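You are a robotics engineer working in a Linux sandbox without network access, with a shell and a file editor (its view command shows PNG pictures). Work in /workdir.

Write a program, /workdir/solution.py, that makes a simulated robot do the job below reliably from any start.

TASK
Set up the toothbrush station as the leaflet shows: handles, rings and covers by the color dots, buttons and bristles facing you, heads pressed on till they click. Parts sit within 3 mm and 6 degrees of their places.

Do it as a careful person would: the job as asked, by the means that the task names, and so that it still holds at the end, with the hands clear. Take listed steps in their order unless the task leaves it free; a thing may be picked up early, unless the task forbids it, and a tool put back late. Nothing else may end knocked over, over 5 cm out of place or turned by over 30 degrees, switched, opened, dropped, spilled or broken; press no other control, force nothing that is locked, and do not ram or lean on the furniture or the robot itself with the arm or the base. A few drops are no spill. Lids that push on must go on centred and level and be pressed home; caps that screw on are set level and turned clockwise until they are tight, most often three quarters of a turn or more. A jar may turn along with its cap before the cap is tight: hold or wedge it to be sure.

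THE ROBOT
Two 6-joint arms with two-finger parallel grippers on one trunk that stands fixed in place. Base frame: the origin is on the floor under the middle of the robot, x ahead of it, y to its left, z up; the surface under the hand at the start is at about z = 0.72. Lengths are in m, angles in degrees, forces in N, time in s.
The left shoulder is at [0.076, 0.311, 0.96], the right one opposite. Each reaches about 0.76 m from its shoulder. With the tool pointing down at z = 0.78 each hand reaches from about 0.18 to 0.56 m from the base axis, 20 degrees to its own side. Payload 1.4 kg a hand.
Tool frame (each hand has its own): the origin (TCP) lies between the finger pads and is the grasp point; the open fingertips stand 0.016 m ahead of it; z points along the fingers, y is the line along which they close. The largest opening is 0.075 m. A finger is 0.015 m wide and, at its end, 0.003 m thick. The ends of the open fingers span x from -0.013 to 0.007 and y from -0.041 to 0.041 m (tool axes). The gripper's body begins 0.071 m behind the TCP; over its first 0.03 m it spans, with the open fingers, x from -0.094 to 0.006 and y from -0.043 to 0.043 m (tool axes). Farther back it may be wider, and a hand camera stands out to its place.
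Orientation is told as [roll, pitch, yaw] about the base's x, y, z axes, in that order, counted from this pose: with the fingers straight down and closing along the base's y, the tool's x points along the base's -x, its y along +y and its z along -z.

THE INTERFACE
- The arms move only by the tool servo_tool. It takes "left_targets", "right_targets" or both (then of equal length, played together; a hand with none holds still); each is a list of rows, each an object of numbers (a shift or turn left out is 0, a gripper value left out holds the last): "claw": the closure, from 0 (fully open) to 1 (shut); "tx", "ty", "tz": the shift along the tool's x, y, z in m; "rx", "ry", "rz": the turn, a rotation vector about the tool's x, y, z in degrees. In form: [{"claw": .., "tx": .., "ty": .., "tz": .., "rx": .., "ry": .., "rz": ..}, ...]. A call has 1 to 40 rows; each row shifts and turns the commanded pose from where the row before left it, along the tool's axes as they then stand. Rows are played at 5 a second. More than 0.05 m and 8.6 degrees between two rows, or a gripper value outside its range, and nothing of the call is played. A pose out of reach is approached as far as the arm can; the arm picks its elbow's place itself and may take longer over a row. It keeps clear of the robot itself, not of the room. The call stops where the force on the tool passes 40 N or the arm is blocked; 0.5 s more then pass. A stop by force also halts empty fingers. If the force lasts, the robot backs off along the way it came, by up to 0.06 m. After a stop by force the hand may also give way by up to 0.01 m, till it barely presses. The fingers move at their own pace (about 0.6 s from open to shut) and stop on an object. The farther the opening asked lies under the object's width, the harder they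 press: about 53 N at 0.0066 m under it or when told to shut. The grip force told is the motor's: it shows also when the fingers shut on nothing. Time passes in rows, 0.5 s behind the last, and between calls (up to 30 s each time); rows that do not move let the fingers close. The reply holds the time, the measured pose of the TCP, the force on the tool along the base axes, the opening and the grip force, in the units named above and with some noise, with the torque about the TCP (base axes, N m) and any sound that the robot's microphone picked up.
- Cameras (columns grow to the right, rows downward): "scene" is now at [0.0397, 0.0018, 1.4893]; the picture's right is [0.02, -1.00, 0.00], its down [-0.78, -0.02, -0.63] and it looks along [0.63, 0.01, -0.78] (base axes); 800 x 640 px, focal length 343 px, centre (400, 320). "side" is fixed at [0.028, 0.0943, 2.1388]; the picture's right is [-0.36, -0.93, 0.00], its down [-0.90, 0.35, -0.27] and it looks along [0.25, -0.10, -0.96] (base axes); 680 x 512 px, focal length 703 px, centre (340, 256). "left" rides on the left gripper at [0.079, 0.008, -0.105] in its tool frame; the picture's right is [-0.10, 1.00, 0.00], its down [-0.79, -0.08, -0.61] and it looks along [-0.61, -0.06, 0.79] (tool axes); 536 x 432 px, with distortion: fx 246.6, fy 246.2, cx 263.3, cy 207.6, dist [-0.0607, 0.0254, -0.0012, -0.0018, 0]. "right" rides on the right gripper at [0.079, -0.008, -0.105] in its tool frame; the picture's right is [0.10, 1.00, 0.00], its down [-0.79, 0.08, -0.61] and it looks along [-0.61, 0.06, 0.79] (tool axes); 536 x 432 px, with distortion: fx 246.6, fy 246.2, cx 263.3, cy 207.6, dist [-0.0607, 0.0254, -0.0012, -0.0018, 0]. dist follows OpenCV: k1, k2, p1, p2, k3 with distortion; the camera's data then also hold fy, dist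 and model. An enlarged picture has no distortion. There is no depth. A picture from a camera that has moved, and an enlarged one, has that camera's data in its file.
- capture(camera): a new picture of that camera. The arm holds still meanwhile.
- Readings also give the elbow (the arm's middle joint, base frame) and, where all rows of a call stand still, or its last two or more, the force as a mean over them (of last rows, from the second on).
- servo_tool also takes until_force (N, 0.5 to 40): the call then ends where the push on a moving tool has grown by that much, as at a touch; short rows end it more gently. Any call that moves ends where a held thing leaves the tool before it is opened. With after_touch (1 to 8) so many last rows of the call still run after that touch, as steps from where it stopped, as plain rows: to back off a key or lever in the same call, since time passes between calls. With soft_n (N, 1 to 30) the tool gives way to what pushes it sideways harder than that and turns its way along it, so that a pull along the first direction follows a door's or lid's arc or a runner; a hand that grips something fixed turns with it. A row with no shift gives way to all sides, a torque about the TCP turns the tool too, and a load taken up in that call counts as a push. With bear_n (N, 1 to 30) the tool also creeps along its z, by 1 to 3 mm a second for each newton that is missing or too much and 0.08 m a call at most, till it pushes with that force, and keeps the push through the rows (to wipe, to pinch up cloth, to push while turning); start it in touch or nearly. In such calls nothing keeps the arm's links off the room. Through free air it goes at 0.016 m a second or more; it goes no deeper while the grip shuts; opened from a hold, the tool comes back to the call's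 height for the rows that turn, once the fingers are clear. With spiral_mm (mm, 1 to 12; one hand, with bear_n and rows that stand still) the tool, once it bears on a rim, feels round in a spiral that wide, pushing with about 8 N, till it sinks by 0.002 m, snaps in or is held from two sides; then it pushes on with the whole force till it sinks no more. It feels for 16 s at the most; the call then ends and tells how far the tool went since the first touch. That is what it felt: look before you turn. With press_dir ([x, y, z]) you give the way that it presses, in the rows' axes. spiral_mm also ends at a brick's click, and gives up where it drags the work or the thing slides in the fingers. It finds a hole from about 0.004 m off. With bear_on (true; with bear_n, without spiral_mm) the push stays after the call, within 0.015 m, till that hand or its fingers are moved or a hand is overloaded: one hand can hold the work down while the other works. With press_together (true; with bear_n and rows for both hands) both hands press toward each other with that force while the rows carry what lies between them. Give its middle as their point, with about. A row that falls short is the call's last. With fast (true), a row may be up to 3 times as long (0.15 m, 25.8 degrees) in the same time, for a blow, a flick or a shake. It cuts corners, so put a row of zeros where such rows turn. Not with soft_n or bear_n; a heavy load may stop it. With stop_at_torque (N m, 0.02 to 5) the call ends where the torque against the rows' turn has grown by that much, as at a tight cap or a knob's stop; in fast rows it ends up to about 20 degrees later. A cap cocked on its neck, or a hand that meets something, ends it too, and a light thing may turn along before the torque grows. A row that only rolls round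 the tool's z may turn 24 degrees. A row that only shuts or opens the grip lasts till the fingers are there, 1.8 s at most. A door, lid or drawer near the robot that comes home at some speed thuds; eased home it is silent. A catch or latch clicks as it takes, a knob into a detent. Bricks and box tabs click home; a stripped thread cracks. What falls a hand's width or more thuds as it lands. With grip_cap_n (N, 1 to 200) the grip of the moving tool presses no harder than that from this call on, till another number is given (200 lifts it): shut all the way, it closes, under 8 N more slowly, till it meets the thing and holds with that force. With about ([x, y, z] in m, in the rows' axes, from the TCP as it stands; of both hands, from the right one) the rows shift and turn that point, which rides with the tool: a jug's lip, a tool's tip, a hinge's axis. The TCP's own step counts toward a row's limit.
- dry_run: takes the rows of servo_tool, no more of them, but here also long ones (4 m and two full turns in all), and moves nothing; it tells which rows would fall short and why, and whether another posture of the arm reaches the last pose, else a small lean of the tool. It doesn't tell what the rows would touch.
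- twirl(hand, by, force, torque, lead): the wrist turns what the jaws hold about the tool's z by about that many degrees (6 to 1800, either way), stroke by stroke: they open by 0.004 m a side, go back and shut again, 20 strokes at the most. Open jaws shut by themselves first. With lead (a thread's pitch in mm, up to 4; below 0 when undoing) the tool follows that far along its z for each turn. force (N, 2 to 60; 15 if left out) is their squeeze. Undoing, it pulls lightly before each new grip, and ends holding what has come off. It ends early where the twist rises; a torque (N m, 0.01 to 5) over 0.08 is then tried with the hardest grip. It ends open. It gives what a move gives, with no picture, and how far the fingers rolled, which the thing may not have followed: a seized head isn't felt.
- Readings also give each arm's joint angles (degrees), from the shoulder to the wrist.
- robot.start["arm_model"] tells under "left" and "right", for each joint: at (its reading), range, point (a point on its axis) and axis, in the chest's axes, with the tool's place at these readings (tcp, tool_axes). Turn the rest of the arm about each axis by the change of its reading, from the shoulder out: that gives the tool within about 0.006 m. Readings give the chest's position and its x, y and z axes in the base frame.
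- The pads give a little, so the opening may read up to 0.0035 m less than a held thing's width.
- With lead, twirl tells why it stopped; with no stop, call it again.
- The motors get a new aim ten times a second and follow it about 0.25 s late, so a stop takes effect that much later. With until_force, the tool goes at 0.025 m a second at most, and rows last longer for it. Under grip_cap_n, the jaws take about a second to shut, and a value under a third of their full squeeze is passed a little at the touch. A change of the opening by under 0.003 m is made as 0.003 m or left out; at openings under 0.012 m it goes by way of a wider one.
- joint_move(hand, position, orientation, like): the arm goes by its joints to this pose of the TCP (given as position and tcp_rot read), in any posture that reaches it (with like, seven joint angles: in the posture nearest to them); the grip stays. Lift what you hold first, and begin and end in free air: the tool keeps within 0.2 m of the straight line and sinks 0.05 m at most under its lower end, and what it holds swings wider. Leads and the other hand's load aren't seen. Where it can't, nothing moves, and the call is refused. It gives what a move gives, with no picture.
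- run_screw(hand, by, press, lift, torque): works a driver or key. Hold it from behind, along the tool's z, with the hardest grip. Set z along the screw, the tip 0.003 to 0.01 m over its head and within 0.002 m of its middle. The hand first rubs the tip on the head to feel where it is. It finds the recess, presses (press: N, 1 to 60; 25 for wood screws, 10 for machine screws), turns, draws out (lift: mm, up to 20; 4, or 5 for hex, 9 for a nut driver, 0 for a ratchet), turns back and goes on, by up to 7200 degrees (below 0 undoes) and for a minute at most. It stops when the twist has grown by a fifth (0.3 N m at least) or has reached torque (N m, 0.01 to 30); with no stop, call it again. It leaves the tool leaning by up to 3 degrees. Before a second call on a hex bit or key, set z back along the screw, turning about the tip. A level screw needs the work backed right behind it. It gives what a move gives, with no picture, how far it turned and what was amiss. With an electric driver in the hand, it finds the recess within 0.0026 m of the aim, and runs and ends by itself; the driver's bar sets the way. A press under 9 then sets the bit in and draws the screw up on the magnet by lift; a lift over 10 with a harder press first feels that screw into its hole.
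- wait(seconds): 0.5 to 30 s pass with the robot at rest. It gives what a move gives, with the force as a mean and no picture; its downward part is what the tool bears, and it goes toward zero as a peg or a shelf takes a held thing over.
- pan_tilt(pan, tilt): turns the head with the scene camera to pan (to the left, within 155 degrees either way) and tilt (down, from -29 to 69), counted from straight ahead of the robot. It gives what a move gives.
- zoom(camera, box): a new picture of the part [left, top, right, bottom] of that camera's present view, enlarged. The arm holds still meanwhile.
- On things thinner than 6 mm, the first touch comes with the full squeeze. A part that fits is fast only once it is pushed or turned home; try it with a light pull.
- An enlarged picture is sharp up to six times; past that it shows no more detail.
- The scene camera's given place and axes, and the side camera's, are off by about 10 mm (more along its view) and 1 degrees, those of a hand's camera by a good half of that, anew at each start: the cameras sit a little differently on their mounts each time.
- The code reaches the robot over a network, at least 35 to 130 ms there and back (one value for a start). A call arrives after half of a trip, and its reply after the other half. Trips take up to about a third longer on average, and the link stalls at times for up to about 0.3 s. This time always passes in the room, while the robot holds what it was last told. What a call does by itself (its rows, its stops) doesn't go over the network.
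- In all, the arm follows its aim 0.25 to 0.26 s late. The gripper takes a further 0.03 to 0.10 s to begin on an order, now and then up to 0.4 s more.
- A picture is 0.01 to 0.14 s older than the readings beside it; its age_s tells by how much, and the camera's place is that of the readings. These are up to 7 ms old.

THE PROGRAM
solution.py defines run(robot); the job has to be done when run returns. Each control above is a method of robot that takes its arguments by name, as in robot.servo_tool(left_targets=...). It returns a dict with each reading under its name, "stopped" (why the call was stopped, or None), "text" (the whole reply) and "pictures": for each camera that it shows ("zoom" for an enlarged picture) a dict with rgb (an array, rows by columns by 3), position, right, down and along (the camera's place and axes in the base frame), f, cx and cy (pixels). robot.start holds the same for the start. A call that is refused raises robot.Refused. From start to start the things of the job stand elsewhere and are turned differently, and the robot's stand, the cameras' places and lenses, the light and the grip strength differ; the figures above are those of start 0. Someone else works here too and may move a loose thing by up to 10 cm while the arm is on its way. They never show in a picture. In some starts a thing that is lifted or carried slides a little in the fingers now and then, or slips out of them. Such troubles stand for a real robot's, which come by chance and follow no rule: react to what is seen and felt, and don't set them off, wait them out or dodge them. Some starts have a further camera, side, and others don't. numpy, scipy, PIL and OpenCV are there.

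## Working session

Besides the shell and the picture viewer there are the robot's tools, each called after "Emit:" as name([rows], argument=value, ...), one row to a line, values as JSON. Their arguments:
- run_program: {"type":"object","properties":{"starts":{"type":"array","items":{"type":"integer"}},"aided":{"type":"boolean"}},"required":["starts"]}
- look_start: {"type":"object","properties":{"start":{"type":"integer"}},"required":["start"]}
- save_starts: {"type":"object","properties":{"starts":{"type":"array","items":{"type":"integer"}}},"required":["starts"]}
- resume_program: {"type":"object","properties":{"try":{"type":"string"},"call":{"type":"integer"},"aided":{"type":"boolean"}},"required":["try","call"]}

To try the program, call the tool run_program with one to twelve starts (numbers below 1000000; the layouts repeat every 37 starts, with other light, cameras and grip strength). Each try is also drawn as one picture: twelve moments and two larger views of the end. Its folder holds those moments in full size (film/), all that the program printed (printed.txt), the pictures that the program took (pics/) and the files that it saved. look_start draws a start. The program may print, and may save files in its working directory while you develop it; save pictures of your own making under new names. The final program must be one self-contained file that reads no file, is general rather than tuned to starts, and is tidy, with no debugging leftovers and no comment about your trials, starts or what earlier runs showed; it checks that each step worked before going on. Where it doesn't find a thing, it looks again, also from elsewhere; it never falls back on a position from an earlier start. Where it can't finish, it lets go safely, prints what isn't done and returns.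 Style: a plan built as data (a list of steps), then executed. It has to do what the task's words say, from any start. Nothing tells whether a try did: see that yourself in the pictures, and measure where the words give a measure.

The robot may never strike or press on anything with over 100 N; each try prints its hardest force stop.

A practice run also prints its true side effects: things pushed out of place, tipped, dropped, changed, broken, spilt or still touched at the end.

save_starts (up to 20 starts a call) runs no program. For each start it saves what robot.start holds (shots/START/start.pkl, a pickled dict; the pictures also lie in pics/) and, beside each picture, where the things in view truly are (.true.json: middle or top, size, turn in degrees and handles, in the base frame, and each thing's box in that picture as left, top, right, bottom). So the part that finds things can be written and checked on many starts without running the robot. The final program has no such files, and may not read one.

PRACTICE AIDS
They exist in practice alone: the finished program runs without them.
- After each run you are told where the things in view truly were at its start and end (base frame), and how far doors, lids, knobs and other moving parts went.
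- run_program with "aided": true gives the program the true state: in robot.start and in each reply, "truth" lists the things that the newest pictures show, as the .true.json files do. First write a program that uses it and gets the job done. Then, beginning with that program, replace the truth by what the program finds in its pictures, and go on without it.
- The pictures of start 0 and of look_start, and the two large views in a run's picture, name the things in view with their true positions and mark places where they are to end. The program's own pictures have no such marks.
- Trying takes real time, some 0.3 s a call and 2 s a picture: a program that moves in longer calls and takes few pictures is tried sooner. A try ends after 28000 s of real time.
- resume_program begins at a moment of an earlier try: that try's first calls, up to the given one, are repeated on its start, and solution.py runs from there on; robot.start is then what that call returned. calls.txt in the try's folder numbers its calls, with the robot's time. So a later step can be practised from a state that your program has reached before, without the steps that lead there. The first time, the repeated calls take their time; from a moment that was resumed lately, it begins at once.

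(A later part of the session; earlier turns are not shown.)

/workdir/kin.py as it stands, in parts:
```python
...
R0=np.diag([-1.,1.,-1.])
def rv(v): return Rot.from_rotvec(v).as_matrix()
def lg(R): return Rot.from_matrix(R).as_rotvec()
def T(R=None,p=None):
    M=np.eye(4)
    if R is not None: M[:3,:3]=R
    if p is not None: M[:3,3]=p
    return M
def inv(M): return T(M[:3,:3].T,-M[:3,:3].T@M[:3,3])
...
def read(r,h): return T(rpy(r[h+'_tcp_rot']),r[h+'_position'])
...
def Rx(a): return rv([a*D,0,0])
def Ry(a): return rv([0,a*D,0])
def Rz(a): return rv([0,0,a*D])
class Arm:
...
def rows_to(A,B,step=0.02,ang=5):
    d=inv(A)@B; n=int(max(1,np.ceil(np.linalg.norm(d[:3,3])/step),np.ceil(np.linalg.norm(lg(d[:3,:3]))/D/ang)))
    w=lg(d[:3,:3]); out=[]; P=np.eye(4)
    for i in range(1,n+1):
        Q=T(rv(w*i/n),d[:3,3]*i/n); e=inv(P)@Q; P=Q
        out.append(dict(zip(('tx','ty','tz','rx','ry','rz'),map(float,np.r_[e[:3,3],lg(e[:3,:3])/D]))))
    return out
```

View /workdir/tmp/a.png

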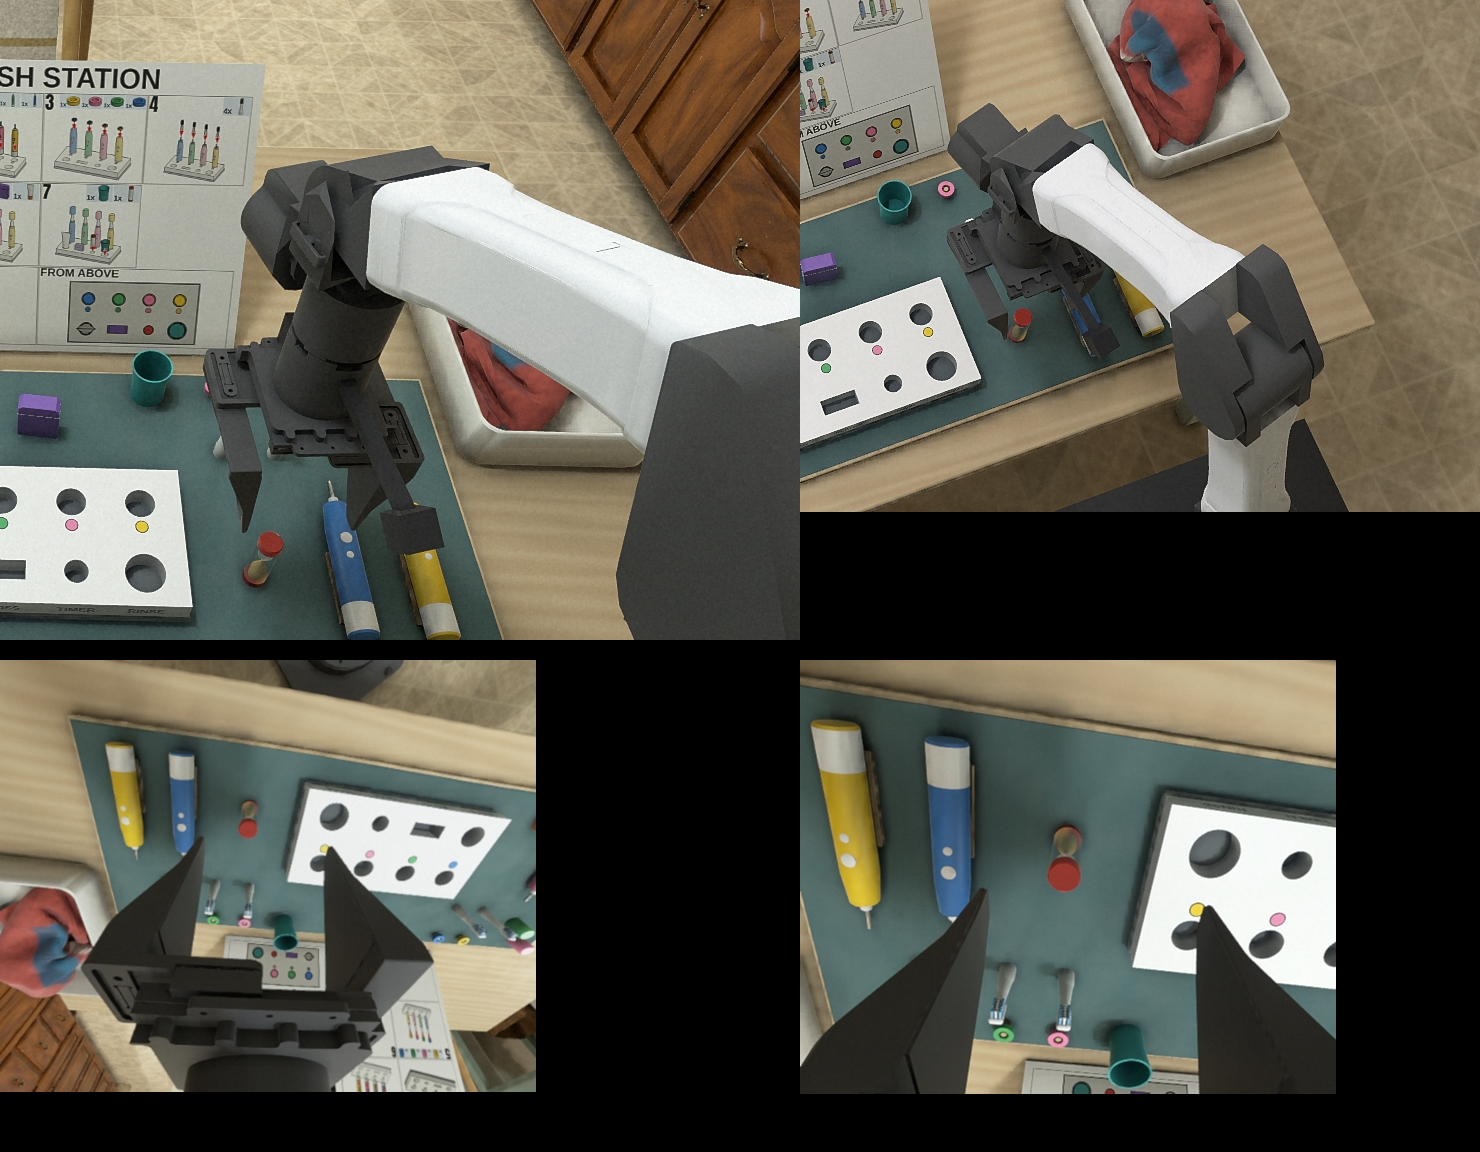

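```bash
cd /workdir; cat >> kin.py <<'EOF'

GEO=dict(bx=.06,by=.3,bz=.96,r=.02,l1=.264,l2=.245,l2u=.06,l3=.074,l4=.166,off=.044)
LIM=np.array([[-148,173],[-88,118],[2,175],[-88,88],[2,178],[-118,118.]])
SG={'left':1,'right':-1}
def frames(h,q,g=GEO):
    s=SG[h]
    F=[T(Rz(-s*q[0]),[g['bx'],s*g['by'],g['bz']])]
    F.append(F[-1]@T(Ry(q[1]),[g['r'],0,0]))
    F.append(F[-1]@T(Ry(q[2]),[0,0,g['l1']]))
    F.append(F[-1]@T(Ry(q[3]),[-g['l2u'],0,g['l2']]))
    F.append(F[-1]@T(Rx(-s*(q[4]-90)),[0,0,g['l3']]))
    F.append(F[-1]@T(Rz(-s*q[5]),[0,0,0]))
    F.append(F[-1]@T(None,[g['off'],0,g['l4']]))
    return F
def fk(h,q,g=GEO): return frames(h,q,g)[-1]
def ik(h,M,g=GEO):
    s=SG[h]; R=M[:3,:3]
    w=M[:3,3]-R@[g['off'],0,g['l4']]-[g['bx'],s*g['by'],g['bz']]
    yaw=np.arctan2(w[1],w[0]); A=Rz(-yaw/D)@R
    q5=np.arcsin(np.clip(-A[1,2],-1,1)); pit=np.arctan2(A[0,2],A[2,2])%(2*np.pi); q6=np.arctan2(A[1,0],A[1,1])
    r=np.hypot(w[0],w[1])-g['r']-g['l3']*np.sin(pit); z=w[2]-g['l3']*np.cos(pit)
    l2=np.hypot(g['l2'],g['l2u']); c=(r*r+z*z-g['l1']**2-l2**2)/(2*g['l1']*l2)
    if abs(c)>1: return None
    e=np.arccos(c); q2=np.arctan2(r,z)-np.arctan2(l2*np.sin(e),g['l1']+l2*np.cos(e)); q3=e+np.arctan2(g['l2u'],g['l2'])
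    return np.array([-s*yaw,q2,q3,pit-q2-q3,-s*q5+np.pi/2,-s*q6])/D
def margin(q): return -99 if q is None else np.minimum(q-LIM[:,0],LIM[:,1]-q).min()
EOF
cat > tmp/fitkin.py <<'EOF'
import sys; sys.path.insert(0,'/workdir')
from kin import *
import pickle
from scipy.optimize import least_squares
data=[]
for k in range(12):
    s=pickle.load(open(f'shots/{k}/start.pkl','rb'))
    for h in SG:
        a=Arm(s['arm_model'][h]); data.append((h,a,read(s,h)))
keys=list(GEO)
def res(x):
    g=dict(zip(keys,x)); o=[]
    for h,a,M in data:
        F=frames(h,a.at,g); e=inv(F[-1])@a.T0
        o+=[e[:3,3],lg(e[:3,:3])*.2,F[1][:3,3]-a.pt[1],F[2][:3,3]-a.pt[2],F[3][:3,3]-a.pt[3],F[0][:2,3]-a.pt[0][:2]]
    return np.concatenate(o)
r=least_squares(res,[GEO[k] for k in keys]); print(dict(zip(keys,r.x.round(5))),np.abs(r.fun).max(),r.fun.std())
for h,a,M in data[:6]: print(h,a.at,ik(h,a.T0,dict(zip(keys,r.x))).round(2),((M-a.T0)[:3,3]*1e3).round(2))
for k in range(12):
    s=pickle.load(open(f'shots/{k}/start.pkl','rb'))
    for h in SG:
        p=s['pictures'][h]; C=inv(read(s,h))@T(np.c_[p['right'],p['down'],p['along']],p['position'])
        if k<4: print(k,h,C[:3,3].round(4),C[:3,:3].T.round(3).tolist(),p['f'],p['fy'],p['cx'],p['cy'],p['dist'],p['rgb'].shape)
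EOF
python3 tmp/fitkin.py
```

```text
{'bx': np.float64(0.06), 'by': np.float64(0.29999), 'bz': np.float64(0.96), 'r': np.float64(0.02), 'l1': np.float64(0.264), 'l2': np.float64(0.245), 'l2u': np.float64(0.05999), 'l3': np.float64(0.0744), 'l4': np.float64(0.1659), 'off': np.float64(0.04401)} 9.05031088738184e-05 2.7404120857842435e-05
left [-34.91   4.98  91.77  83.07  90.88 -34.27] [-34.91   4.99  91.75  83.07  90.88 -34.28] [ 0.   0.  -0.2]
right [-31.05   5.22  97.9   77.35  90.96 -30.44] [-31.05   5.23  97.9   77.35  90.96 -30.43] [-0.1 -0.1  0.1]
left [25.64  7.44 87.   85.29 89.37 25.29] [25.63  7.44 86.99 85.3  89.37 25.28] [-0.1  0.   0.1]
right [43.04 14.29 80.55 84.53 90.67 41.92] [43.04 14.28 80.56 84.54 90.67 41.92] [ 0.  -0.2 -0.1]
left [17.84 16.   91.72 72.03 89.17 17.45] [17.84 16.   91.72 72.03 89.17 17.44] [-0.2 -0.1  0.1]
right [-31.56   6.29 104.21  70.32  90.54 -30.88] [-31.56   6.29 104.21  70.32  90.54 -30.88] [-0.1  0.1  0.1]
0 left [ 0.0807  0.0075 -0.1051] [[-0.096, 0.995, 0.0], [-0.788, -0.076, -0.611], [-0.609, -0.059, 0.791]] 246.6 246.2 263.3 207.6 [-0.0607  0.0254 -0.0012 -0.0018  0.    ] (432, 536, 3)
0 right [ 0.0785 -0.0064 -0.1046] [[0.098, 0.995, 0.001], [-0.787, 0.078, -0.612], [-0.609, 0.06, 0.791]] 246.6 246.2 263.3 207.6 [-0.0607  0.0254 -0.0012 -0.0018  0.    ] (432, 536, 3)
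1 left [ 0.0779  0.0083 -0.1048] [[-0.099, 0.995, 0.001], [-0.788, -0.078, -0.611], [-0.608, -0.061, 0.791]] 246.6 246.2 263.3 207.6 [-0.0607  0.0254 -0.0012 -0.0018  0.    ] (432, 536, 3)
1 right [ 0.0793 -0.009  -0.1046] [[0.096, 0.995, 0.001], [-0.788, 0.076, -0.612], [-0.609, 0.058, 0.791]] 246.6 246.2 263.3 207.6 [-0.0607  0.0254 -0.0012 -0.0018  0.    ] (432, 536, 3)
2 left [ 0.0801  0.0068 -0.1049] [[-0.097, 0.995, -0.001], [-0.788, -0.077, -0.611], [-0.609, -0.058, 0.791]] 246.6 246.2 263.3 207.6 [-0.0607  0.0254 -0.0012 -0.0018  0.    ] (432, 536, 3)
2 right [ 0.0793 -0.0066 -0.1043] [[0.098, 0.995, 0.0], [-0.787, 0.078, -0.612], [-0.609, 0.06, 0.791]] 246.6 246.2 263.3 207.6 [-0.0607  0.0254 -0.0012 -0.0018  0.    ] (432, 536, 3)
3 left [ 0.0807  0.0078 -0.1049] [[-0.097, 0.995, 0.0], [-0.787, -0.076, -0.613], [-0.61, -0.06, 0.79]] 246.6 246.2 263.3 207.6 [-0.0607  0.0254 -0.0012 -0.0018  0.    ] (432, 536, 3)
3 right [ 0.0783 -0.0065 -0.1047] [[0.099, 0.995, 0.002], [-0.786, 0.079, -0.613], [-0.61, 0.059, 0.79]] 246.6 246.2 263.3 207.6 [-0.0607  0.0254 -0.0012 -0.0018  0.    ] (432, 536, 3)
```

```bash
cd /workdir; sed -i 's/l3=.074,l4=.166/l3=.0744,l4=.1659/' kin.py; cat > dev.py <<'EOF'
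from kin import *
import pickle,time,os
def ori(yaw=0,pitch=0,roll=0): return Rz(yaw)@Ry(-pitch)@R0@Rz(roll)
def camT(p): 
    R=Rot.from_matrix(np.c_[p['right'],p['down'],p['along']]).as_matrix(); return T(R,p['position'])
class Rig:
    def __init__(s,robot):
        s.r=robot; s.last=dict(robot.start); s.C={h:read(robot.start,h) for h in SG}; s.log=[]
        s.mount={h:inv(read(robot.start,h))@camT(robot.start['pictures'][h]) for h in SG if h in robot.start['pictures']}
        for c,p in robot.start['pictures'].items(): s.keep(c,p,'start')
    def keep(s,c,p,tag):
        s.log.append(dict(cam=c,tag=tag,pic=p,read={k:v for k,v in s.last.items() if k not in('pictures','text','arm_model')},cmd={h:s.C[h].copy() for h in SG}))
    def save(s): pickle.dump(s.log,open('log.pkl','wb'))
    def send(s,h,path,claw=None,still=0,**kw):
        rows=[]
        for B in path: rows+=rows_to(s.C[h],B,.045,8); s.C[h]=B
        rows+=[{}]*still
        if claw is not None: rows[0]=dict(rows[0],claw=claw)
        while rows:
            r=s.r.servo_tool(**{h+'_targets':rows[:40]},**kw); rows=rows[40:]; s.last.update(r)
            if r['stopped']: print('STOPPED',r['stopped'])
        return r
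    def jgo(s,h,B,**kw):
        a,b=ik(h,s.C[h]),ik(h,B); d=inv(s.C[h])@B
        n=int(max(1,np.abs(a-b).max()/6,np.linalg.norm(d[:3,3])/.03))
        return s.send(h,[fk(h,a+(b-a)*(i+1)/n) for i in range(n)],**kw)
    def go(s,h,B,step=.02,**kw):
        d=inv(s.C[h])@B; w=lg(d[:3,:3]); n=int(max(1,np.ceil(np.linalg.norm(d[:3,3])/step),np.linalg.norm(w)/D/6))
        return s.send(h,[s.C[h]@T(rv(w*(i+1)/n),d[:3,3]*(i+1)/n) for i in range(n)],**kw)
    def claw(s,h,c,**kw):
        r=s.r.servo_tool(**{h+'_targets':[{'claw':c}]},**kw); s.last.update(r); return r
    def cap(s,c,tag=''):
        p=s.r.capture(camera=c)['pictures'][c]; s.keep(c,p,tag); s.cur=p; return p
    def zoom(s,c,box,tag=''):
        p=s.r.zoom(camera=c,box=[float(x) for x in box])['pictures']['zoom']; s.keep(c,p,tag); return p
    def zoom_at(s,c,X,size,tag=''):
        if c in SG: p=s.r.start['pictures'][c]; M=read(s.last,c)@s.mount[c]
        else: p=s.r.start['pictures'][c]; M=camT(p)
        x=(inv(M)@np.r_[X,1])[:3]; u=p['f']*x[0]/x[2]+p['cx']; v=p['f']*x[1]/x[2]+p['cy']
        H,W=p['rgb'].shape[:2]; hw=min(W/2,p['f']*size/2/x[2]); hh=hw*H/W
        u=np.clip(u,hw,W-hw); v=np.clip(v,hh,H-hh)
        return s.zoom(c,[u-hw,v-hh,u+hw,v+hh],tag)
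EOF
cat > solution.py <<'EOF'
import sys; sys.path.insert(0,'/workdir')
from dev import *
def run(robot):
    g=Rig(robot); rng=np.random.default_rng(1)
    tr={t['name']:np.array(t['centre']) for t in robot.start['truth']}
    o=np.array([.4,-.02,.732])
    g.zoom_at('scene',o+[0,0,.02],.33,'station'); g.zoom_at('side',o+[0,0,.02],.33,'station')
    g.zoom_at('scene',o+[.05,0,0],.9,'mat'); g.zoom_at('side',o+[.05,0,0],.9,'mat')
    for h in SG:
        home=g.C[h].copy(); n=0
        while n<24:
            M=T(ori(rng.uniform(-30,80)*-SG[h],rng.uniform(-25,70),rng.uniform(-70,70)),[rng.uniform(.2,.5),SG[h]*rng.uniform(-.12,.3),rng.uniform(.9,1.05)])
            q=ik(h,M)
            if margin(q)<5: continue
            Cm=M@g.mount[h]
            if Cm[2,3]<.92 or (M@[-.1,0,-.08,1])[2]<.92: continue
            ok=True
            for c in ([-.065,-.13],[-.065,.13],[.065,.13],[.065,-.13]):
                x=inv(Cm)@np.r_[o+np.r_[c,.025],1]; u=246*x[0]/x[2]+263; v=246*x[1]/x[2]+208
                ok&=x[2]>0 and 15<u<520 and 15<v<235
            a=ik(h,g.C[h])
            if not ok or min(min(fk(h,a+(q-a)*t)[2,3],(fk(h,a+(q-a)*t)@g.mount[h])[2,3]) for t in np.linspace(0,1,20))<.89: continue
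            g.jgo(h,M,still=2); g.cap(h,'cal'); g.zoom_at(h,o+[0,0,.025],.36,'calz'); n+=1
        g.jgo(h,home)
    g.save()
EOF
```

```text
(no output)
```

Emit:
run_program(starts=[0], aided=true)

```text
start 0: the program ran to its end; ended at 160 s after 150 calls; force stops 0; side effects: none; picture: runs/004_start0/film.png
truly, at the start (base frame, m): blue toothbrush handle middle [0.4, -0.294, 0.745], turned -90.0 degrees; blue name ring middle [0.579, 0.16, 0.743], turned -90.0 degrees; blue bristle cover middle [0.572, -0.335, 0.747], turned 139.0 degrees; green toothbrush handle middle [0.401, 0.321, 0.745], turned -90.0 degrees; green name ring middle [0.579, -0.252, 0.743], turned -90.0 degrees; green bristle cover middle [0.532, 0.291, 0.747], turned 0.0 degrees; pink toothbrush handle middle [0.401, 0.256, 0.745], turned -90.0 degrees; pink name ring middle [0.579, -0.2, 0.743], turned -90.0 degrees; pink bristle cover middle [0.572, 0.325, 0.747], turned -90.0 degrees; yellow toothbrush handle middle [0.4, -0.36, 0.745], turned -90.0 degrees; yellow name ring middle [0.579, 0.212, 0.743], turned -90.0 degrees; yellow bristle cover middle [0.517, -0.315, 0.747], turned -90.0 degrees; small toothpaste tube middle [0.346, 0.191, 0.781], turned -169.0 degrees; purple floss case middle [0.531, -0.022, 0.757], turned -96.0 degrees; red sand timer middle [0.383, -0.213, 0.767], turned -122.0 degrees; teal rinse cup middle [0.578, -0.133, 0.756], turned -176.0 degrees
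truly, at the end (base frame, m): blue toothbrush handle middle [0.4, -0.294, 0.745], turned -90.0 degrees; blue name ring middle [0.579, 0.16, 0.743], turned -90.0 degrees; blue bristle cover middle [0.572, -0.335, 0.747], turned 139.0 degrees; green toothbrush handle middle [0.401, 0.321, 0.745], turned -90.0 degrees; green name ring middle [0.579, -0.252, 0.743], turned -90.0 degrees; green bristle cover middle [0.532, 0.291, 0.747], turned 0.0 degrees; pink toothbrush handle middle [0.401, 0.256, 0.745], turned -90.0 degrees; pink name ring middle [0.579, -0.2, 0.743], turned -90.0 degrees; pink bristle cover middle [0.572, 0.325, 0.747], turned -90.0 degrees; yellow toothbrush handle middle [0.4, -0.36, 0.745], turned -90.0 degrees; yellow name ring middle [0.579, 0.212, 0.743], turned -90.0 degrees; yellow bristle cover middle [0.517, -0.315, 0.747], turned -90.0 degrees; small toothpaste tube middle [0.346, 0.191, 0.781], turned -169.0 degrees; purple floss case middle [0.531, -0.022, 0.757], turned -96.0 degrees; red sand timer middle [0.383, -0.213, 0.767], turned -122.0 degrees; teal rinse cup middle [0.578, -0.133, 0.756], turned -176.0 degrees
```

```bash
cd /workdir; cat > tools.py <<'EOF'
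import numpy as np, cv2, pickle, glob
def sheet(ims,path,cols=3,w=None):
    if w: ims=[cv2.resize(i,(w,int(round(i.shape[0]*w/i.shape[1]))),interpolation=cv2.INTER_AREA if w<i.shape[1] else cv2.INTER_CUBIC) for i in ims]
    H=max(i.shape[0] for i in ims); W=max(i.shape[1] for i in ims); n=(len(ims)+cols-1)//cols
    o=np.zeros((H*n,W*min(cols,len(ims)),3),np.uint8)
    for k,i in enumerate(ims): o[k//cols*H:k//cols*H+i.shape[0],k%cols*W:k%cols*W+i.shape[1]]=i
    cv2.imwrite(path,o[...,::-1])
def load(n): return pickle.load(open(glob.glob(f'/workdir/runs/{n:03d}_*/log.pkl')[0],'rb'))
EOF
python3 -c "
from tools import *
L=load(4); print([ (i,l['cam'],l['tag']) for i,l in enumerate(L)][:12], L[8]['pic']['rgb'].dtype)
sheet([L[i]['pic']['rgb'] for i in (4,5,8,9,10,11,56,57,61)],'tmp/a.png',3,500)"
```

```text
[(0, 'scene', 'start'), (1, 'right', 'start'), (2, 'left', 'start'), (3, 'side', 'start'), (4, 'scene', 'station'), (5, 'side', 'station'), (6, 'scene', 'mat'), (7, 'side', 'mat'), (8, 'left', 'cal'), (9, 'left', 'calz'), (10, 'left', 'cal'), (11, 'left', 'calz')] uint8
```

View /workdir/tmp/a.png

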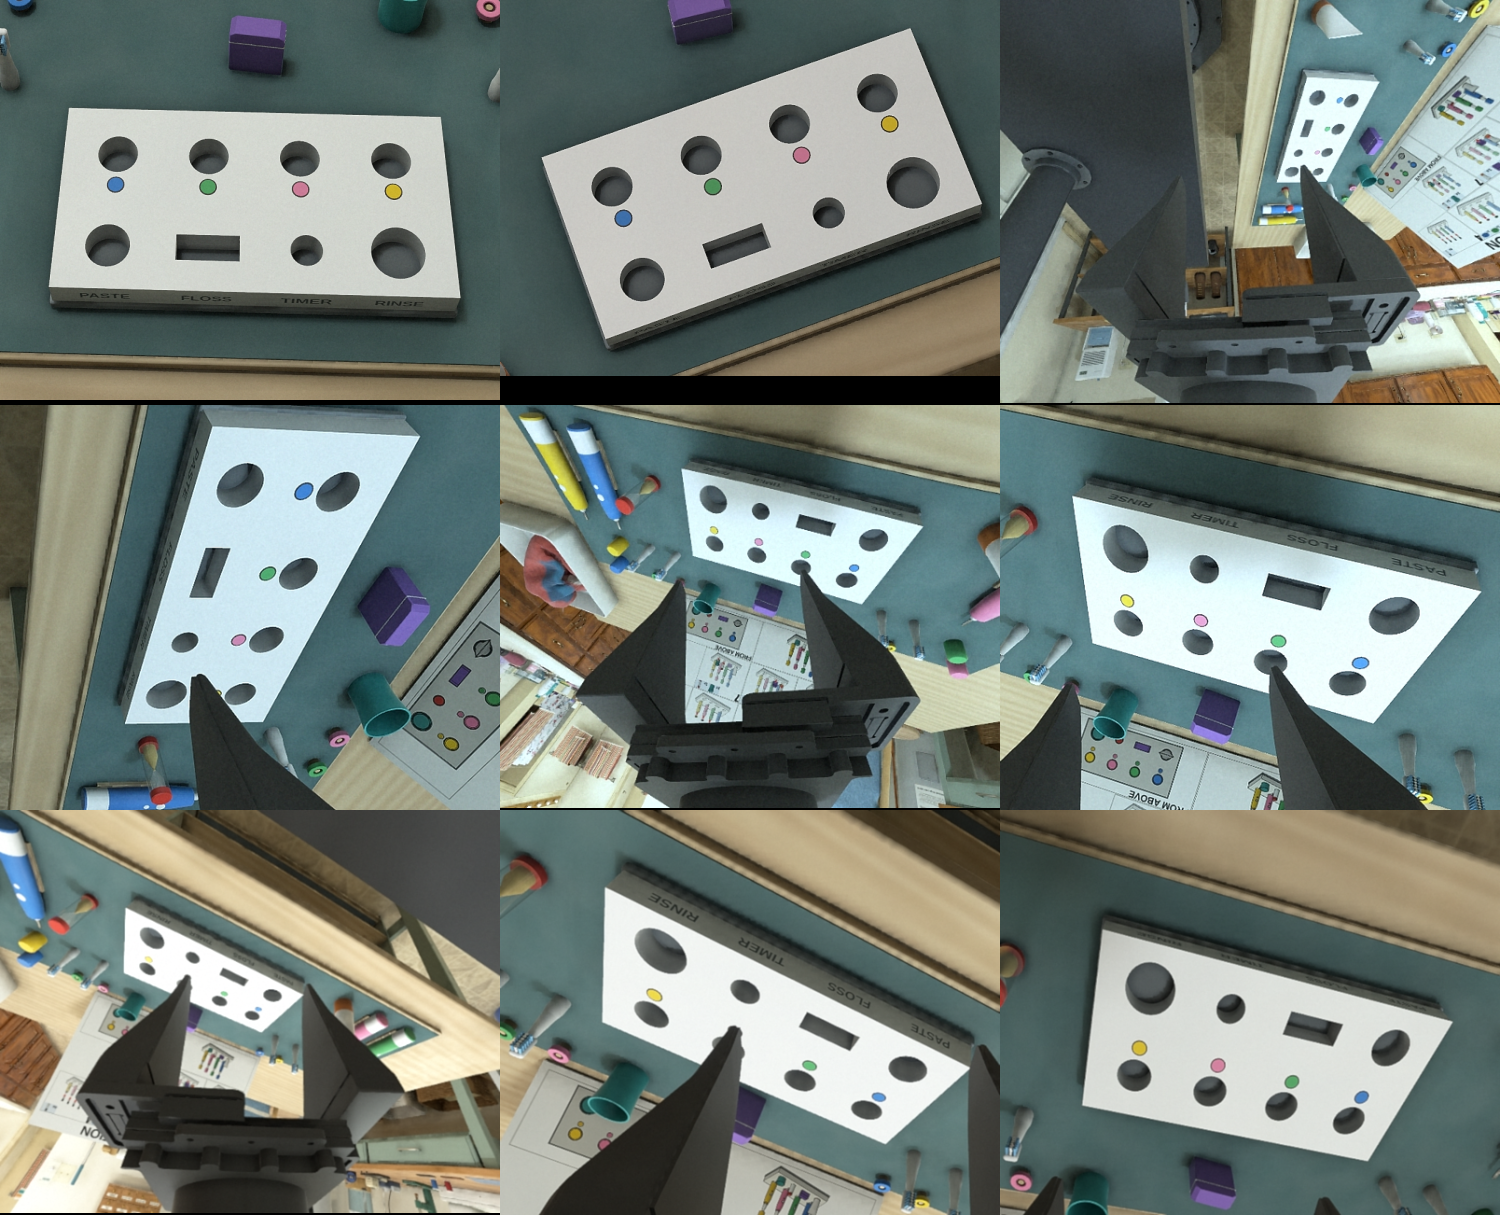

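```bash
cd /workdir; cat > vis.py <<'EOF'
from kin import *
import cv2
from scipy.optimize import least_squares
class View:
    def __init__(s,p,M=None):
        s.rgb=p['rgb']; s.f=p['f']; s.fy=p.get('fy',p['f']); s.cx=p['cx']; s.cy=p['cy']; s.k=p.get('dist')
        s.M0=T(Rot.from_matrix(np.c_[p['right'],p['down'],p['along']]).as_matrix(),p['position']); s.M=s.M0.copy() if M is None else M
        s.H,s.W=s.rgb.shape[:2]; s.img=s.rgb.astype(np.float32)
    def proj(s,X,M=None):
        M=s.M if M is None else M
        x=(np.asarray(X)-M[:3,3])@M[:3,:3]; a=x[...,0]/x[...,2]; b=x[...,1]/x[...,2]
        if s.k is not None:
            k1,k2,p1,p2=s.k[:4]; r=a*a+b*b; g=1+k1*r+k2*r*r
            a,b=a*g+2*p1*a*b+p2*(r+2*a*a),b*g+p1*(r+2*b*b)+2*p2*a*b
        return np.stack([s.f*a+s.cx+OFF,s.fy*b+s.cy+OFF],-1)
    def ray(s,uv):
        uv=np.asarray(uv,float).reshape(-1,2); x=np.c_[(uv[:,0]-s.cx-OFF)/s.f,(uv[:,1]-s.cy-OFF)/s.fy]
        if s.k is not None: x=cv2.undistortPointsIter(x[:,None],np.eye(3),np.array(s.k,float),None,None,(3,30,1e-9))[:,0]
        return np.c_[x,np.ones(len(x))]@s.M[:3,:3].T
    def onz(s,uv,z):
        d=s.ray(uv); o=s.M[:3,3]; return o+d*((z-o[2])/d[:,2])[:,None]
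    def samp(s,uv):
        sh=uv.shape[:-1]; u=uv.reshape(-1,sh[-1],2).astype(np.float32)
        return cv2.remap(s.img,u[...,0],u[...,1],cv2.INTER_CUBIC,borderMode=cv2.BORDER_REPLICATE).reshape(*sh,3)
OFF=-.5
def ex(x): return T(rv(x[3:6]),x[:3])
def tf(M,X): return np.asarray(X)@M[:3,:3].T+M[:3,3]
def circle(c,r,n=24):
    a=np.arange(n)*2*np.pi/n; N=np.c_[np.cos(a),np.sin(a),0*a]; return np.array(c)+r*N,N
def seg(a,b,n,N):
    t=(np.arange(n)+.5)/n; return np.array(a)+np.outer(t,np.subtract(b,a)),np.tile(N,(n,1)).astype(float)
def rect(c,hx,hy,nx,ny):
    c=np.array(c); o=[seg(c+[s*hx,-hy,0],c+[s*hx,hy,0],ny,[s,0,0]) for s in(1,-1)]+[seg(c+[-hx,s*hy,0],c+[hx,s*hy,0],nx,[0,s,0]) for s in(1,-1)]
    return np.concatenate([a for a,b in o]),np.concatenate([b for a,b in o])
def draw(v,X,col=(255,0,255),im=None,k=1):
    im=cv2.resize(v.rgb,None,fx=k,fy=k,interpolation=cv2.INTER_CUBIC) if im is None else im
    for u in (v.proj(X)+.5)*k-.5:
        if np.isfinite(u).all() and abs(u).max()<5000: cv2.circle(im,tuple(np.round(u*16).astype(int)),12,col,-1,cv2.LINE_AA,4)
    return im
EOF
cat > tmp/st1.py <<'EOF'
import sys; sys.path.insert(0,'/workdir')
from vis import *; from tools import *
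L=load(4)
for i in (4,5):
    v=View(L[i]['pic']); g=v.rgb.min(2); m=(g>150).astype(np.uint8)
    cs,hi=cv2.findContours(m,cv2.RETR_CCOMP,cv2.CHAIN_APPROX_NONE)
    k=max(range(len(cs)),key=lambda j:cv2.contourArea(cs[j]))
    P=v.onz(cs[k][:,0],.757); r=cv2.minAreaRect(P[:,:2].astype(np.float32)*1000); print(r)
    a=np.radians((r[2]+45)%90-45); R=np.array([[np.cos(a),-np.sin(a)],[np.sin(a),np.cos(a)]])
    for j,c in enumerate(cs):
        if hi[0,j,3]==k and len(c)>30:
            P=(v.onz(c[:,0],.757)[:,:2]*1000-r[0])@R; print(((P.max(0)+P.min(0))/2).round(1),(P.max(0)-P.min(0)).round(1))
EOF
python3 tmp/st1.py
```

```text
((399.18408203125, -22.694610595703125), (256.4991149902344, 127.98057556152344), 89.588134765625)
[-35.5 -33.6] [21.5 21.2]
[-35.4  29.6] [18.1 41.7]
[-35.4 -91.8] [34.9 35.1]
[-35.5  93.8] [29.2 29.4]
[  7.1 -91.7] [12.6 12.4]
[  6.9 -30.6] [12.2 12. ]
[ 7.  30.5] [12.3 12.1]
[ 6.9 91.7] [12.7 12.2]
[ 29.5 -91.7] [27.1 27.3]
[ 29.5 -30.6] [27.5 27.3]
[29.5 30.7] [27.2 27.4]
[29.6 91.8] [27.3 27.5]
((400.82379150390625, -28.149429321289062), (261.3927001953125, 130.56202697753906), 89.17582702636719)
[-36.1  95.5] [29.8 29.9]
[-36.1  30.1] [18.6 42.6]
[ 7.1 93.3] [12.6 12.6]
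[-36.2 -34.1] [21.8 21.9]
[ 7.  31.1] [12.9 12.8]
[30.1 93.3] [27.9 27.8]
[-36.2 -93.4] [36. 36.]
[  7.  -31.3] [12.9 12.7]
[30.1 31.2] [27.9 27.8]
[  7.1 -93.5] [12.7 12.7]
[ 30.  -31.1] [28.  27.9]
[ 30.1 -93.4] [28.  27.8]
```

```bash
cd /workdir; cat >> vis.py <<'EOF'
def station(g=None):
    g=STN if g is None else g
    o=[rect([0,0,0],g['hx'],g['hy'],16,32)]
    for y in (g['y1'],g['y2'],-g['y2'],-g['y1']):
        X,N=circle([g['xh'],y,0],g['rh'],20); o.append((X,-N))
        X,N=circle([g['xd'],y,0],g['rd'],8); o.append((X,-N))
    for y,r in ((g['yp'],g['rp']),(g['yt'],g['rt']),(g['yc'],g['rc'])):
        X,N=circle([g['xf'],y,0],r,20); o.append((X,-N))
    X,N=rect([g['xf'],g['yf'],0],g['fx'],g['fy'],4,10); o.append((X,-N))
    return np.concatenate([a for a,b in o]),np.concatenate([b for a,b in o])
STN=dict(hx=.065,hy=.13,y1=.093,y2=.031,xh=.03,rh=.0138,xd=.007,rd=.0064,xf=-.036,yp=.095,rp=.0148,yt=-.034,rt=.0108,yc=-.093,rc=.0178,yf=.03,fx=.0091,fy=.0211)
def normals(v,X,N):
    u=v.proj(X); t=v.proj(X+1e-4*np.cross(N,[0,0,1]))-u; n=np.c_[-t[:,1],t[:,0]]; n/=np.linalg.norm(n,axis=1)[:,None]
    return u,n*np.sign(((v.proj(X+1e-4*N)-u)*n).sum(1))[:,None]
def bright_edges(v,u,n,R):
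    t=np.arange(-R-1,R+1.01,.5); tg=np.c_[-n[:,1],n[:,0]]
    p=sum(v.samp(u[:,None]+n[:,None]*t[None,:,None]+o*tg[:,None]) for o in(-.7,0,.7)).min(2)/3
    g=p[:,:-2]-p[:,2:]; t=t[1:-1]; k=np.argmax((g*np.exp(-(t/R/1.5)**2))[:,1:-1],1)+1; i=np.arange(len(u))
    a,b,c=g[i,k-1],g[i,k],g[i,k+1]; d=t[k]+.25*(a-c)/np.minimum(a-2*b+c,-1e-3)
    ok=(b>12)&(u[:,0]>3)&(u[:,1]>3)&(u[:,0]<v.W-4)&(u[:,1]<v.H-4)&(p[i,np.maximum(k-3,0)]>110)
    return d,ok
def coarse(v,X,N,ang=9):
    best=(-1,)
    sc=v.f/250; g=cv2.GaussianBlur(v.img.min(2),(0,0),1.5*sc); gx=cv2.Sobel(g,cv2.CV_32F,1,0); gy=cv2.Sobel(g,cv2.CV_32F,0,1); M0=v.M.copy()
    for roll in np.arange(-6,6.1,2):
      for dz in (-.015,0,.015):
        v.M=M0@T(Rz(roll),[0,0,dz]); u,n=normals(v,X,N); r=np.arange(-ang,ang+.1,.5)*D*v.f; S=np.stack(np.meshgrid(r,r),-1).reshape(-1,1,2)
        U=(u+S).astype(np.float32); s=-(cv2.remap(gx,U[...,0],U[...,1],1)*n[:,0]+cv2.remap(gy,U[...,0],U[...,1],1)*n[:,1]); s=np.clip(s*sc,-60,60).sum(1); k=s.argmax()
        if s[k]>best[0]: best=(s[k],v.M.copy(),u+S[k],u,n)
    _,v.M,U,u,n=best
    x=least_squares(lambda x:(v.proj(X,v.M@ex(x))-U).ravel(),np.zeros(6)).x; v.M=v.M@ex(x)
def fitcam(v,X,N,Rs=(8,5,3,2)):
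    for R in Rs:
        u,n=normals(v,X,N); d,ok=bright_edges(v,u,n,R); U=(u+n*d[:,None])[ok]; n=n[ok]
        r=least_squares(lambda x:((v.proj(X[ok],v.M@ex(x))-U)*n).sum(1),np.zeros(6),loss='cauchy',f_scale=R/5,x_scale=[1,1,1,3,3,3]); v.M=v.M@ex(r.x)
    v.obs=(ok,U,n); return np.median(abs(r.fun)),(abs(r.fun)<.7).sum()/len(X)
EOF
cat > tmp/st2.py <<'EOF'
import sys; sys.path.insert(0,'/workdir')
from vis import *; from tools import *
L=load(4); X,N=station(); o=np.array([.4,-.02,.757]); V={}
for i,l in enumerate(L):
    if l['tag'] in('station','cal','calz'):
        v=View(l['pic'])
        if l['tag']=='calz': v.M=V[i-1].M.copy()
        else: coarse(v,X+o,N)
        q=fitcam(v,X+o,N); V[i]=v; v.q=q
        if l['tag']=='calz': e=inv(v.M)@V[i-1].M; print(i,l['cam'],np.round(q,2),np.round(V[i-1].q,2),(e[:3,3]*1e3).round(1),(lg(e[:3,:3])/D).round(2), 'err',((v.M-v.M0)[:3,3]*1e3).round(1),(lg(v.M[:3,:3]@v.M0[:3,:3].T)/D).round(1))
keys=list(STN); good=[i for i in V if L[i]['tag']!='cal' and V[i].q[1]>.6]
def res(x):
    g=dict(zip(keys,x[:len(keys)]/1e3)); g['y1']=.093; X,N=station(g); out=[]
    for j,i in enumerate(good):
        v=V[i]; ok,U,n=v.obs; out.append(((v.proj(X[ok]+o,v.M@ex(x[len(keys)+1+6*j:][:6]/1e3))-U)*n).sum(1)+x[len(keys)])
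    return np.concatenate(out)
r=least_squares(res,np.r_[[STN[k]*1e3 for k in keys],0,np.zeros(6*len(good))],loss='cauchy',f_scale=.3,max_nfev=12)
print(dict(zip(keys+['bias'],r.x[:len(keys)+1].round(2).tolist())),np.median(abs(r.fun)))
pickle.dump({i:(v.M,v.q) for i,v in V.items()},open('tmp/cams4.pkl','wb'))
EOF
time python3 tmp/st2.py
```

```text
9 left [0.38 0.92] [0.33 0.94] [ 0.6 -1.4  1.4] [-0.09 -0.01  0.01] err [-8.1  2.6 -4.1] [-0.8 -0.6  0.8]
11 left [0.41 0.84] [0.3  0.97] [-0.5 -0.1 -0. ] [0.01 0.06 0.05] err [-12.7   2.9  -6. ] [-0.6 -0.7  0.3]
13 left [0.35 0.96] [0.27 0.97] [ 0.1 -0.1  0.6] [ 0.03  0.03 -0.13] err [-6.6  4.1 -4.5] [-0.8 -0.4  0.3]
15 left [0.32 0.85] [0.29 0.84] [-0.   0.8  0.2] [ 0.13 -0.01 -0.04] err [-10.2   4.1  -6.1] [-0.6 -0.7  0.8]
17 left [0.4  0.96] [0.28 0.98] [ 0.2 -0.3  1.8] [-0.01 -0.03 -0.08] err [-9.4  4.  -5.8] [-0.9 -1.2  0.7]
19 left [0.39 0.77] [0.31 0.88] [0.4 2.8 0.6] [ 0.31 -0.07 -0.28] err [-8.8  3.4 -7.2] [-1.  -0.4  0.7]
21 left [0.36 0.84] [0.31 0.9 ] [ 1.9 -0.3  0.3] [-0.04 -0.29  0.  ] err [-11.1   0.3  -6.8] [-0.5 -0.8  0.9]
23 left [0.39 0.94] [0.29 0.95] [1.4 0.1 0.4] [ 0.02 -0.13 -0.11] err [-10.1   1.9  -7.4] [-0.6 -0.7  1.1]
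25 left [0.38 0.97] [0.3  0.98] [0.2 0.  2.1] [ 0.07 -0.06 -0.05] err [-9.9  3.7 -5.8] [-0.7 -1.2  0.7]
27 left [0.4  0.85] [0.34 0.97] [-1.  -1.6  0.7] [-0.19  0.08  0.1 ] err [-6.4  3.9 -3.6] [-0.9 -0.   0.7]
29 left [0.35 0.93] [0.29 0.98] [-1.2 -1.2  1.3] [-0.05  0.09  0.04] err [-8.3  4.  -0.9] [-1.2 -0.9 -0.1]
31 left [0.41 0.9 ] [0.35 0.94] [0.7 0.3 0.9] [ 0.08 -0.13 -0.13] err [-8.3  3.9 -4.2] [-1.1 -0.4  0.1]
33 left [0.36 0.98] [0.29 0.98] [ 0.9 -0.4  0.9] [ 0.01 -0.12 -0.05] err [-10.    3.   -5.9] [-1.  -0.5  0.3]
35 left [0.39 0.96] [0.25 0.99] [ 0.1 -0.   1.2] [ 0.   -0.1  -0.14] err [-11.2   2.   -5.6] [-1.5 -1.1  0.1]
37 left [0.36 0.79] [0.35 0.92] [1.5 1.8 0.9] [ 0.2  -0.11 -0.24] err [-8.6  3.5 -5.7] [-1.  -0.6  1. ]
39 left [0.35 0.93] [0.35 0.98] [-0.8  0.1  0.8] [0.08 0.1  0.1 ] err [-11.3   2.5  -7.5] [-0.7 -0.6  0.5]
41 left [0.41 0.92] [0.26 0.98] [ 0.  -0.4  0.2] [-0.04  0.02 -0.03] err [-9.2  3.3 -4.8] [-0.8 -0.6  0.6]
43 left [0.39 0.85] [0.28 0.9 ] [0.4 0.  0.5] [-0.03 -0.08 -0.04] err [-8.6  2.6 -5.8] [-0.9 -0.3  0.7]
45 left [0.39 0.96] [0.28 0.97] [ 0.1 -0.7  1.7] [ 0.03 -0.11 -0.01] err [-12.8  -0.2  -5. ] [-0.6 -1.3  0.5]
47 left [0.32 0.97] [0.3  0.94] [-1.3  0.4  1.3] [ 0.28  0.33 -0.39] err [-11.6   2.   -5.7] [-0.9 -1.   1. ]
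49 left [0.42 0.88] [0.24 0.93] [ 0.2 -0.6  0.1] [-0.06 -0.02 -0.06] err [-5.9  4.9 -2.9] [-0.6 -0.4  0.8]
51 left [0.43 0.75] [0.33 0.9 ] [-2.   0.3 -0.1] [0.05 0.16 0.19] err [-11.7   1.9  -5.7] [-0.8 -1.1  0.6]
53 left [0.39 0.9 ] [0.31 0.97] [ 0.8  0.  -0.3] [ 0.04 -0.15 -0.08] err [-12.2   0.2  -7.5] [-0.6 -0.3  0.5]
55 left [0.36 0.98] [0.24 0.99] [ 0.1 -0.3  0.4] [-0.01  0.01 -0.08] err [-9.2  3.5 -5.7] [-0.9 -0.6  0.5]
57 right [0.43 0.71] [0.41 0.76] [0.  0.7 0.7] [ 0.09 -0.02  0.03] err [ -2.1 -22.6   2.5] [-3.6  2.3  2.9]
59 right [0.45 0.68] [0.39 0.82] [0.3 0.3 0.5] [ 0.03 -0.06 -0.02] err [ -4.6 -15.7   5.4] [-0.5  2.9  2.5]
61 right [0.54 0.68] [0.44 0.82] [-0.8 -0.7  1.3] [-0.02  0.07  0.09] err [ -4.5 -14.4   3.6] [-1.7  3.   2.5]
63 right [0.47 0.76] [0.38 0.85] [-0.9 -0.1  1.3] [0.02 0.04 0.24] err [ 0.1 -7.1 -6.7] [1.4 1.4 2.2]
65 right [0.53 0.68] [0.42 0.71] [-0.1  0.3  1.2] [0.07 0.02 0.09] err [ -2.4 -14.3  -0.6] [0.9 1.9 2.5]
67 right [0.52 0.74] [0.44 0.83] [ 0.3 -0.1  0.9] [-0.03  0.04  0.03] err [ -2.3 -14.4   0.9] [0.1 3.2 2.8]
69 right [0.54 0.74] [0.42 0.85] [-0.7  0.3  0.8] [ 0.13 -0.04  0.18] err [ -0.3 -11.1  -5. ] [0.5 1.6 2.4]
71 right [0.47 0.69] [0.41 0.86] [0.8 0.2 0.4] [ 0.08 -0.04 -0.07] err [ -5.4 -21.5   0.8] [-3.   2.5  2.8]
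73 right [0.48 0.72] [0.4  0.84] [-0.2  0.4  0.5] [ 0.13  0.07 -0.09] err [ -5.9 -19.7  -1.8] [-4.6  2.3  2.5]
75 right [0.47 0.81] [0.43 0.91] [0.8 1.2 1. ] [ 0.19 -0.08 -0.  ] err [ -4.2 -23.5  -3.9] [-4.7  1.4  2.8]
77 right [0.54 0.67] [0.4  0.87] [0.5 1.1 1.2] [ 0.13 -0.15  0.05] err [ -2.7 -16.6   2.2] [-1.2  2.4  2.8]
79 right [0.49 0.72] [0.43 0.85] [-1.8 -2.  -0.2] [-0.22  0.21 -0.06] err [ -2.5 -19.6   2.4] [-2.3  2.3  2.7]
81 right [0.51 0.72] [0.41 0.9 ] [-2.1 -1.1  1.5] [-0.03  0.36  0.13] err [ -8.3 -16.1   1.5] [-3.7  3.   2.3]
83 right [0.51 0.75] [0.36 0.84] [-1.  -0.8  0.6] [-0.08  0.12  0.18] err [  0.6  -4.6 -11.2] [0.5 1.1 1.9]
85 right [0.41 0.71] [0.37 0.87] [-0.3  0.4  1.3] [-0.   -0.02 -0.07] err [ -4.2 -13.3   0.1] [1.  1.6 2.1]
87 right [0.53 0.71] [0.43 0.88] [-2.  -0.4  0.9] [-0.01  0.27  0.1 ] err [ -1.6 -15.7   4.5] [-3.4  2.6  2.7]
89 right [0.52 0.73] [0.46 0.83] [0.3 0.8 1.2] [0.13 0.04 0.  ] err [ -3.8 -17.9   3.7] [-4.3  2.8  1.8]
91 right [0.49 0.68] [0.36 0.79] [ 0.4 -0.2  0.6] [ 0.05 -0.04  0.12] err [ 0.4 -5.2 -9.2] [0.3 1.1 2. ]
93 right [0.52 0.76] [0.34 0.85] [-0.5 -0.2  1.6] [0.02 0.1  0.07] err [ -3.5 -10.9  -6.8] [0.8 1.7 2.6]
95 right [0.49 0.7 ] [0.42 0.87] [-0.7  1.2  0.5] [0.19 0.09 0.02] err [ -6.5 -15.7  -1.7] [-2.9  2.   2.7]
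97 right [0.59 0.69] [0.44 0.88] [-0.2 -0.8  1.1] [-0.05  0.03  0.13] err [ -3.5 -13.6   4.9] [-0.9  3.5  2.8]
99 right [0.49 0.76] [0.42 0.71] [-0.5 -0.9  1.8] [-0.01 -0.07  0.01] err [ -2.9 -13.7  -5.9] [0.2 1.4 2.4]
101 right [0.51 0.74] [0.38 0.86] [-0.3 -0.4  0.6] [-0.04  0.01  0.07] err [  2.4 -12.5  -5.7] [-1.4  2.   2.6]
103 right [0.54 0.72] [0.4  0.83] [-0.9  0.5  0.5] [0.02 0.09 0.06] err [  1.8 -16.5  -1.1] [-1.3  2.2  2.8]
{'hx': 64.92, 'hy': 129.94, 'y1': 93.0, 'y2': 30.99, 'xh': 29.98, 'rh': 13.5, 'xd': 7.1, 'rd': 6.08, 'xf': -35.95, 'yp': 94.99, 'rp': 14.53, 'yt': -33.98, 'rt': 10.52, 'yc': -92.96, 'rc': 17.5, 'yf': 29.99, 'fx': 8.78, 'fy': 20.78, 'bias': 0.18} 0.08823182374234226
real	0m19.863s
user	0m22.742s
sys	0m1.569s
```

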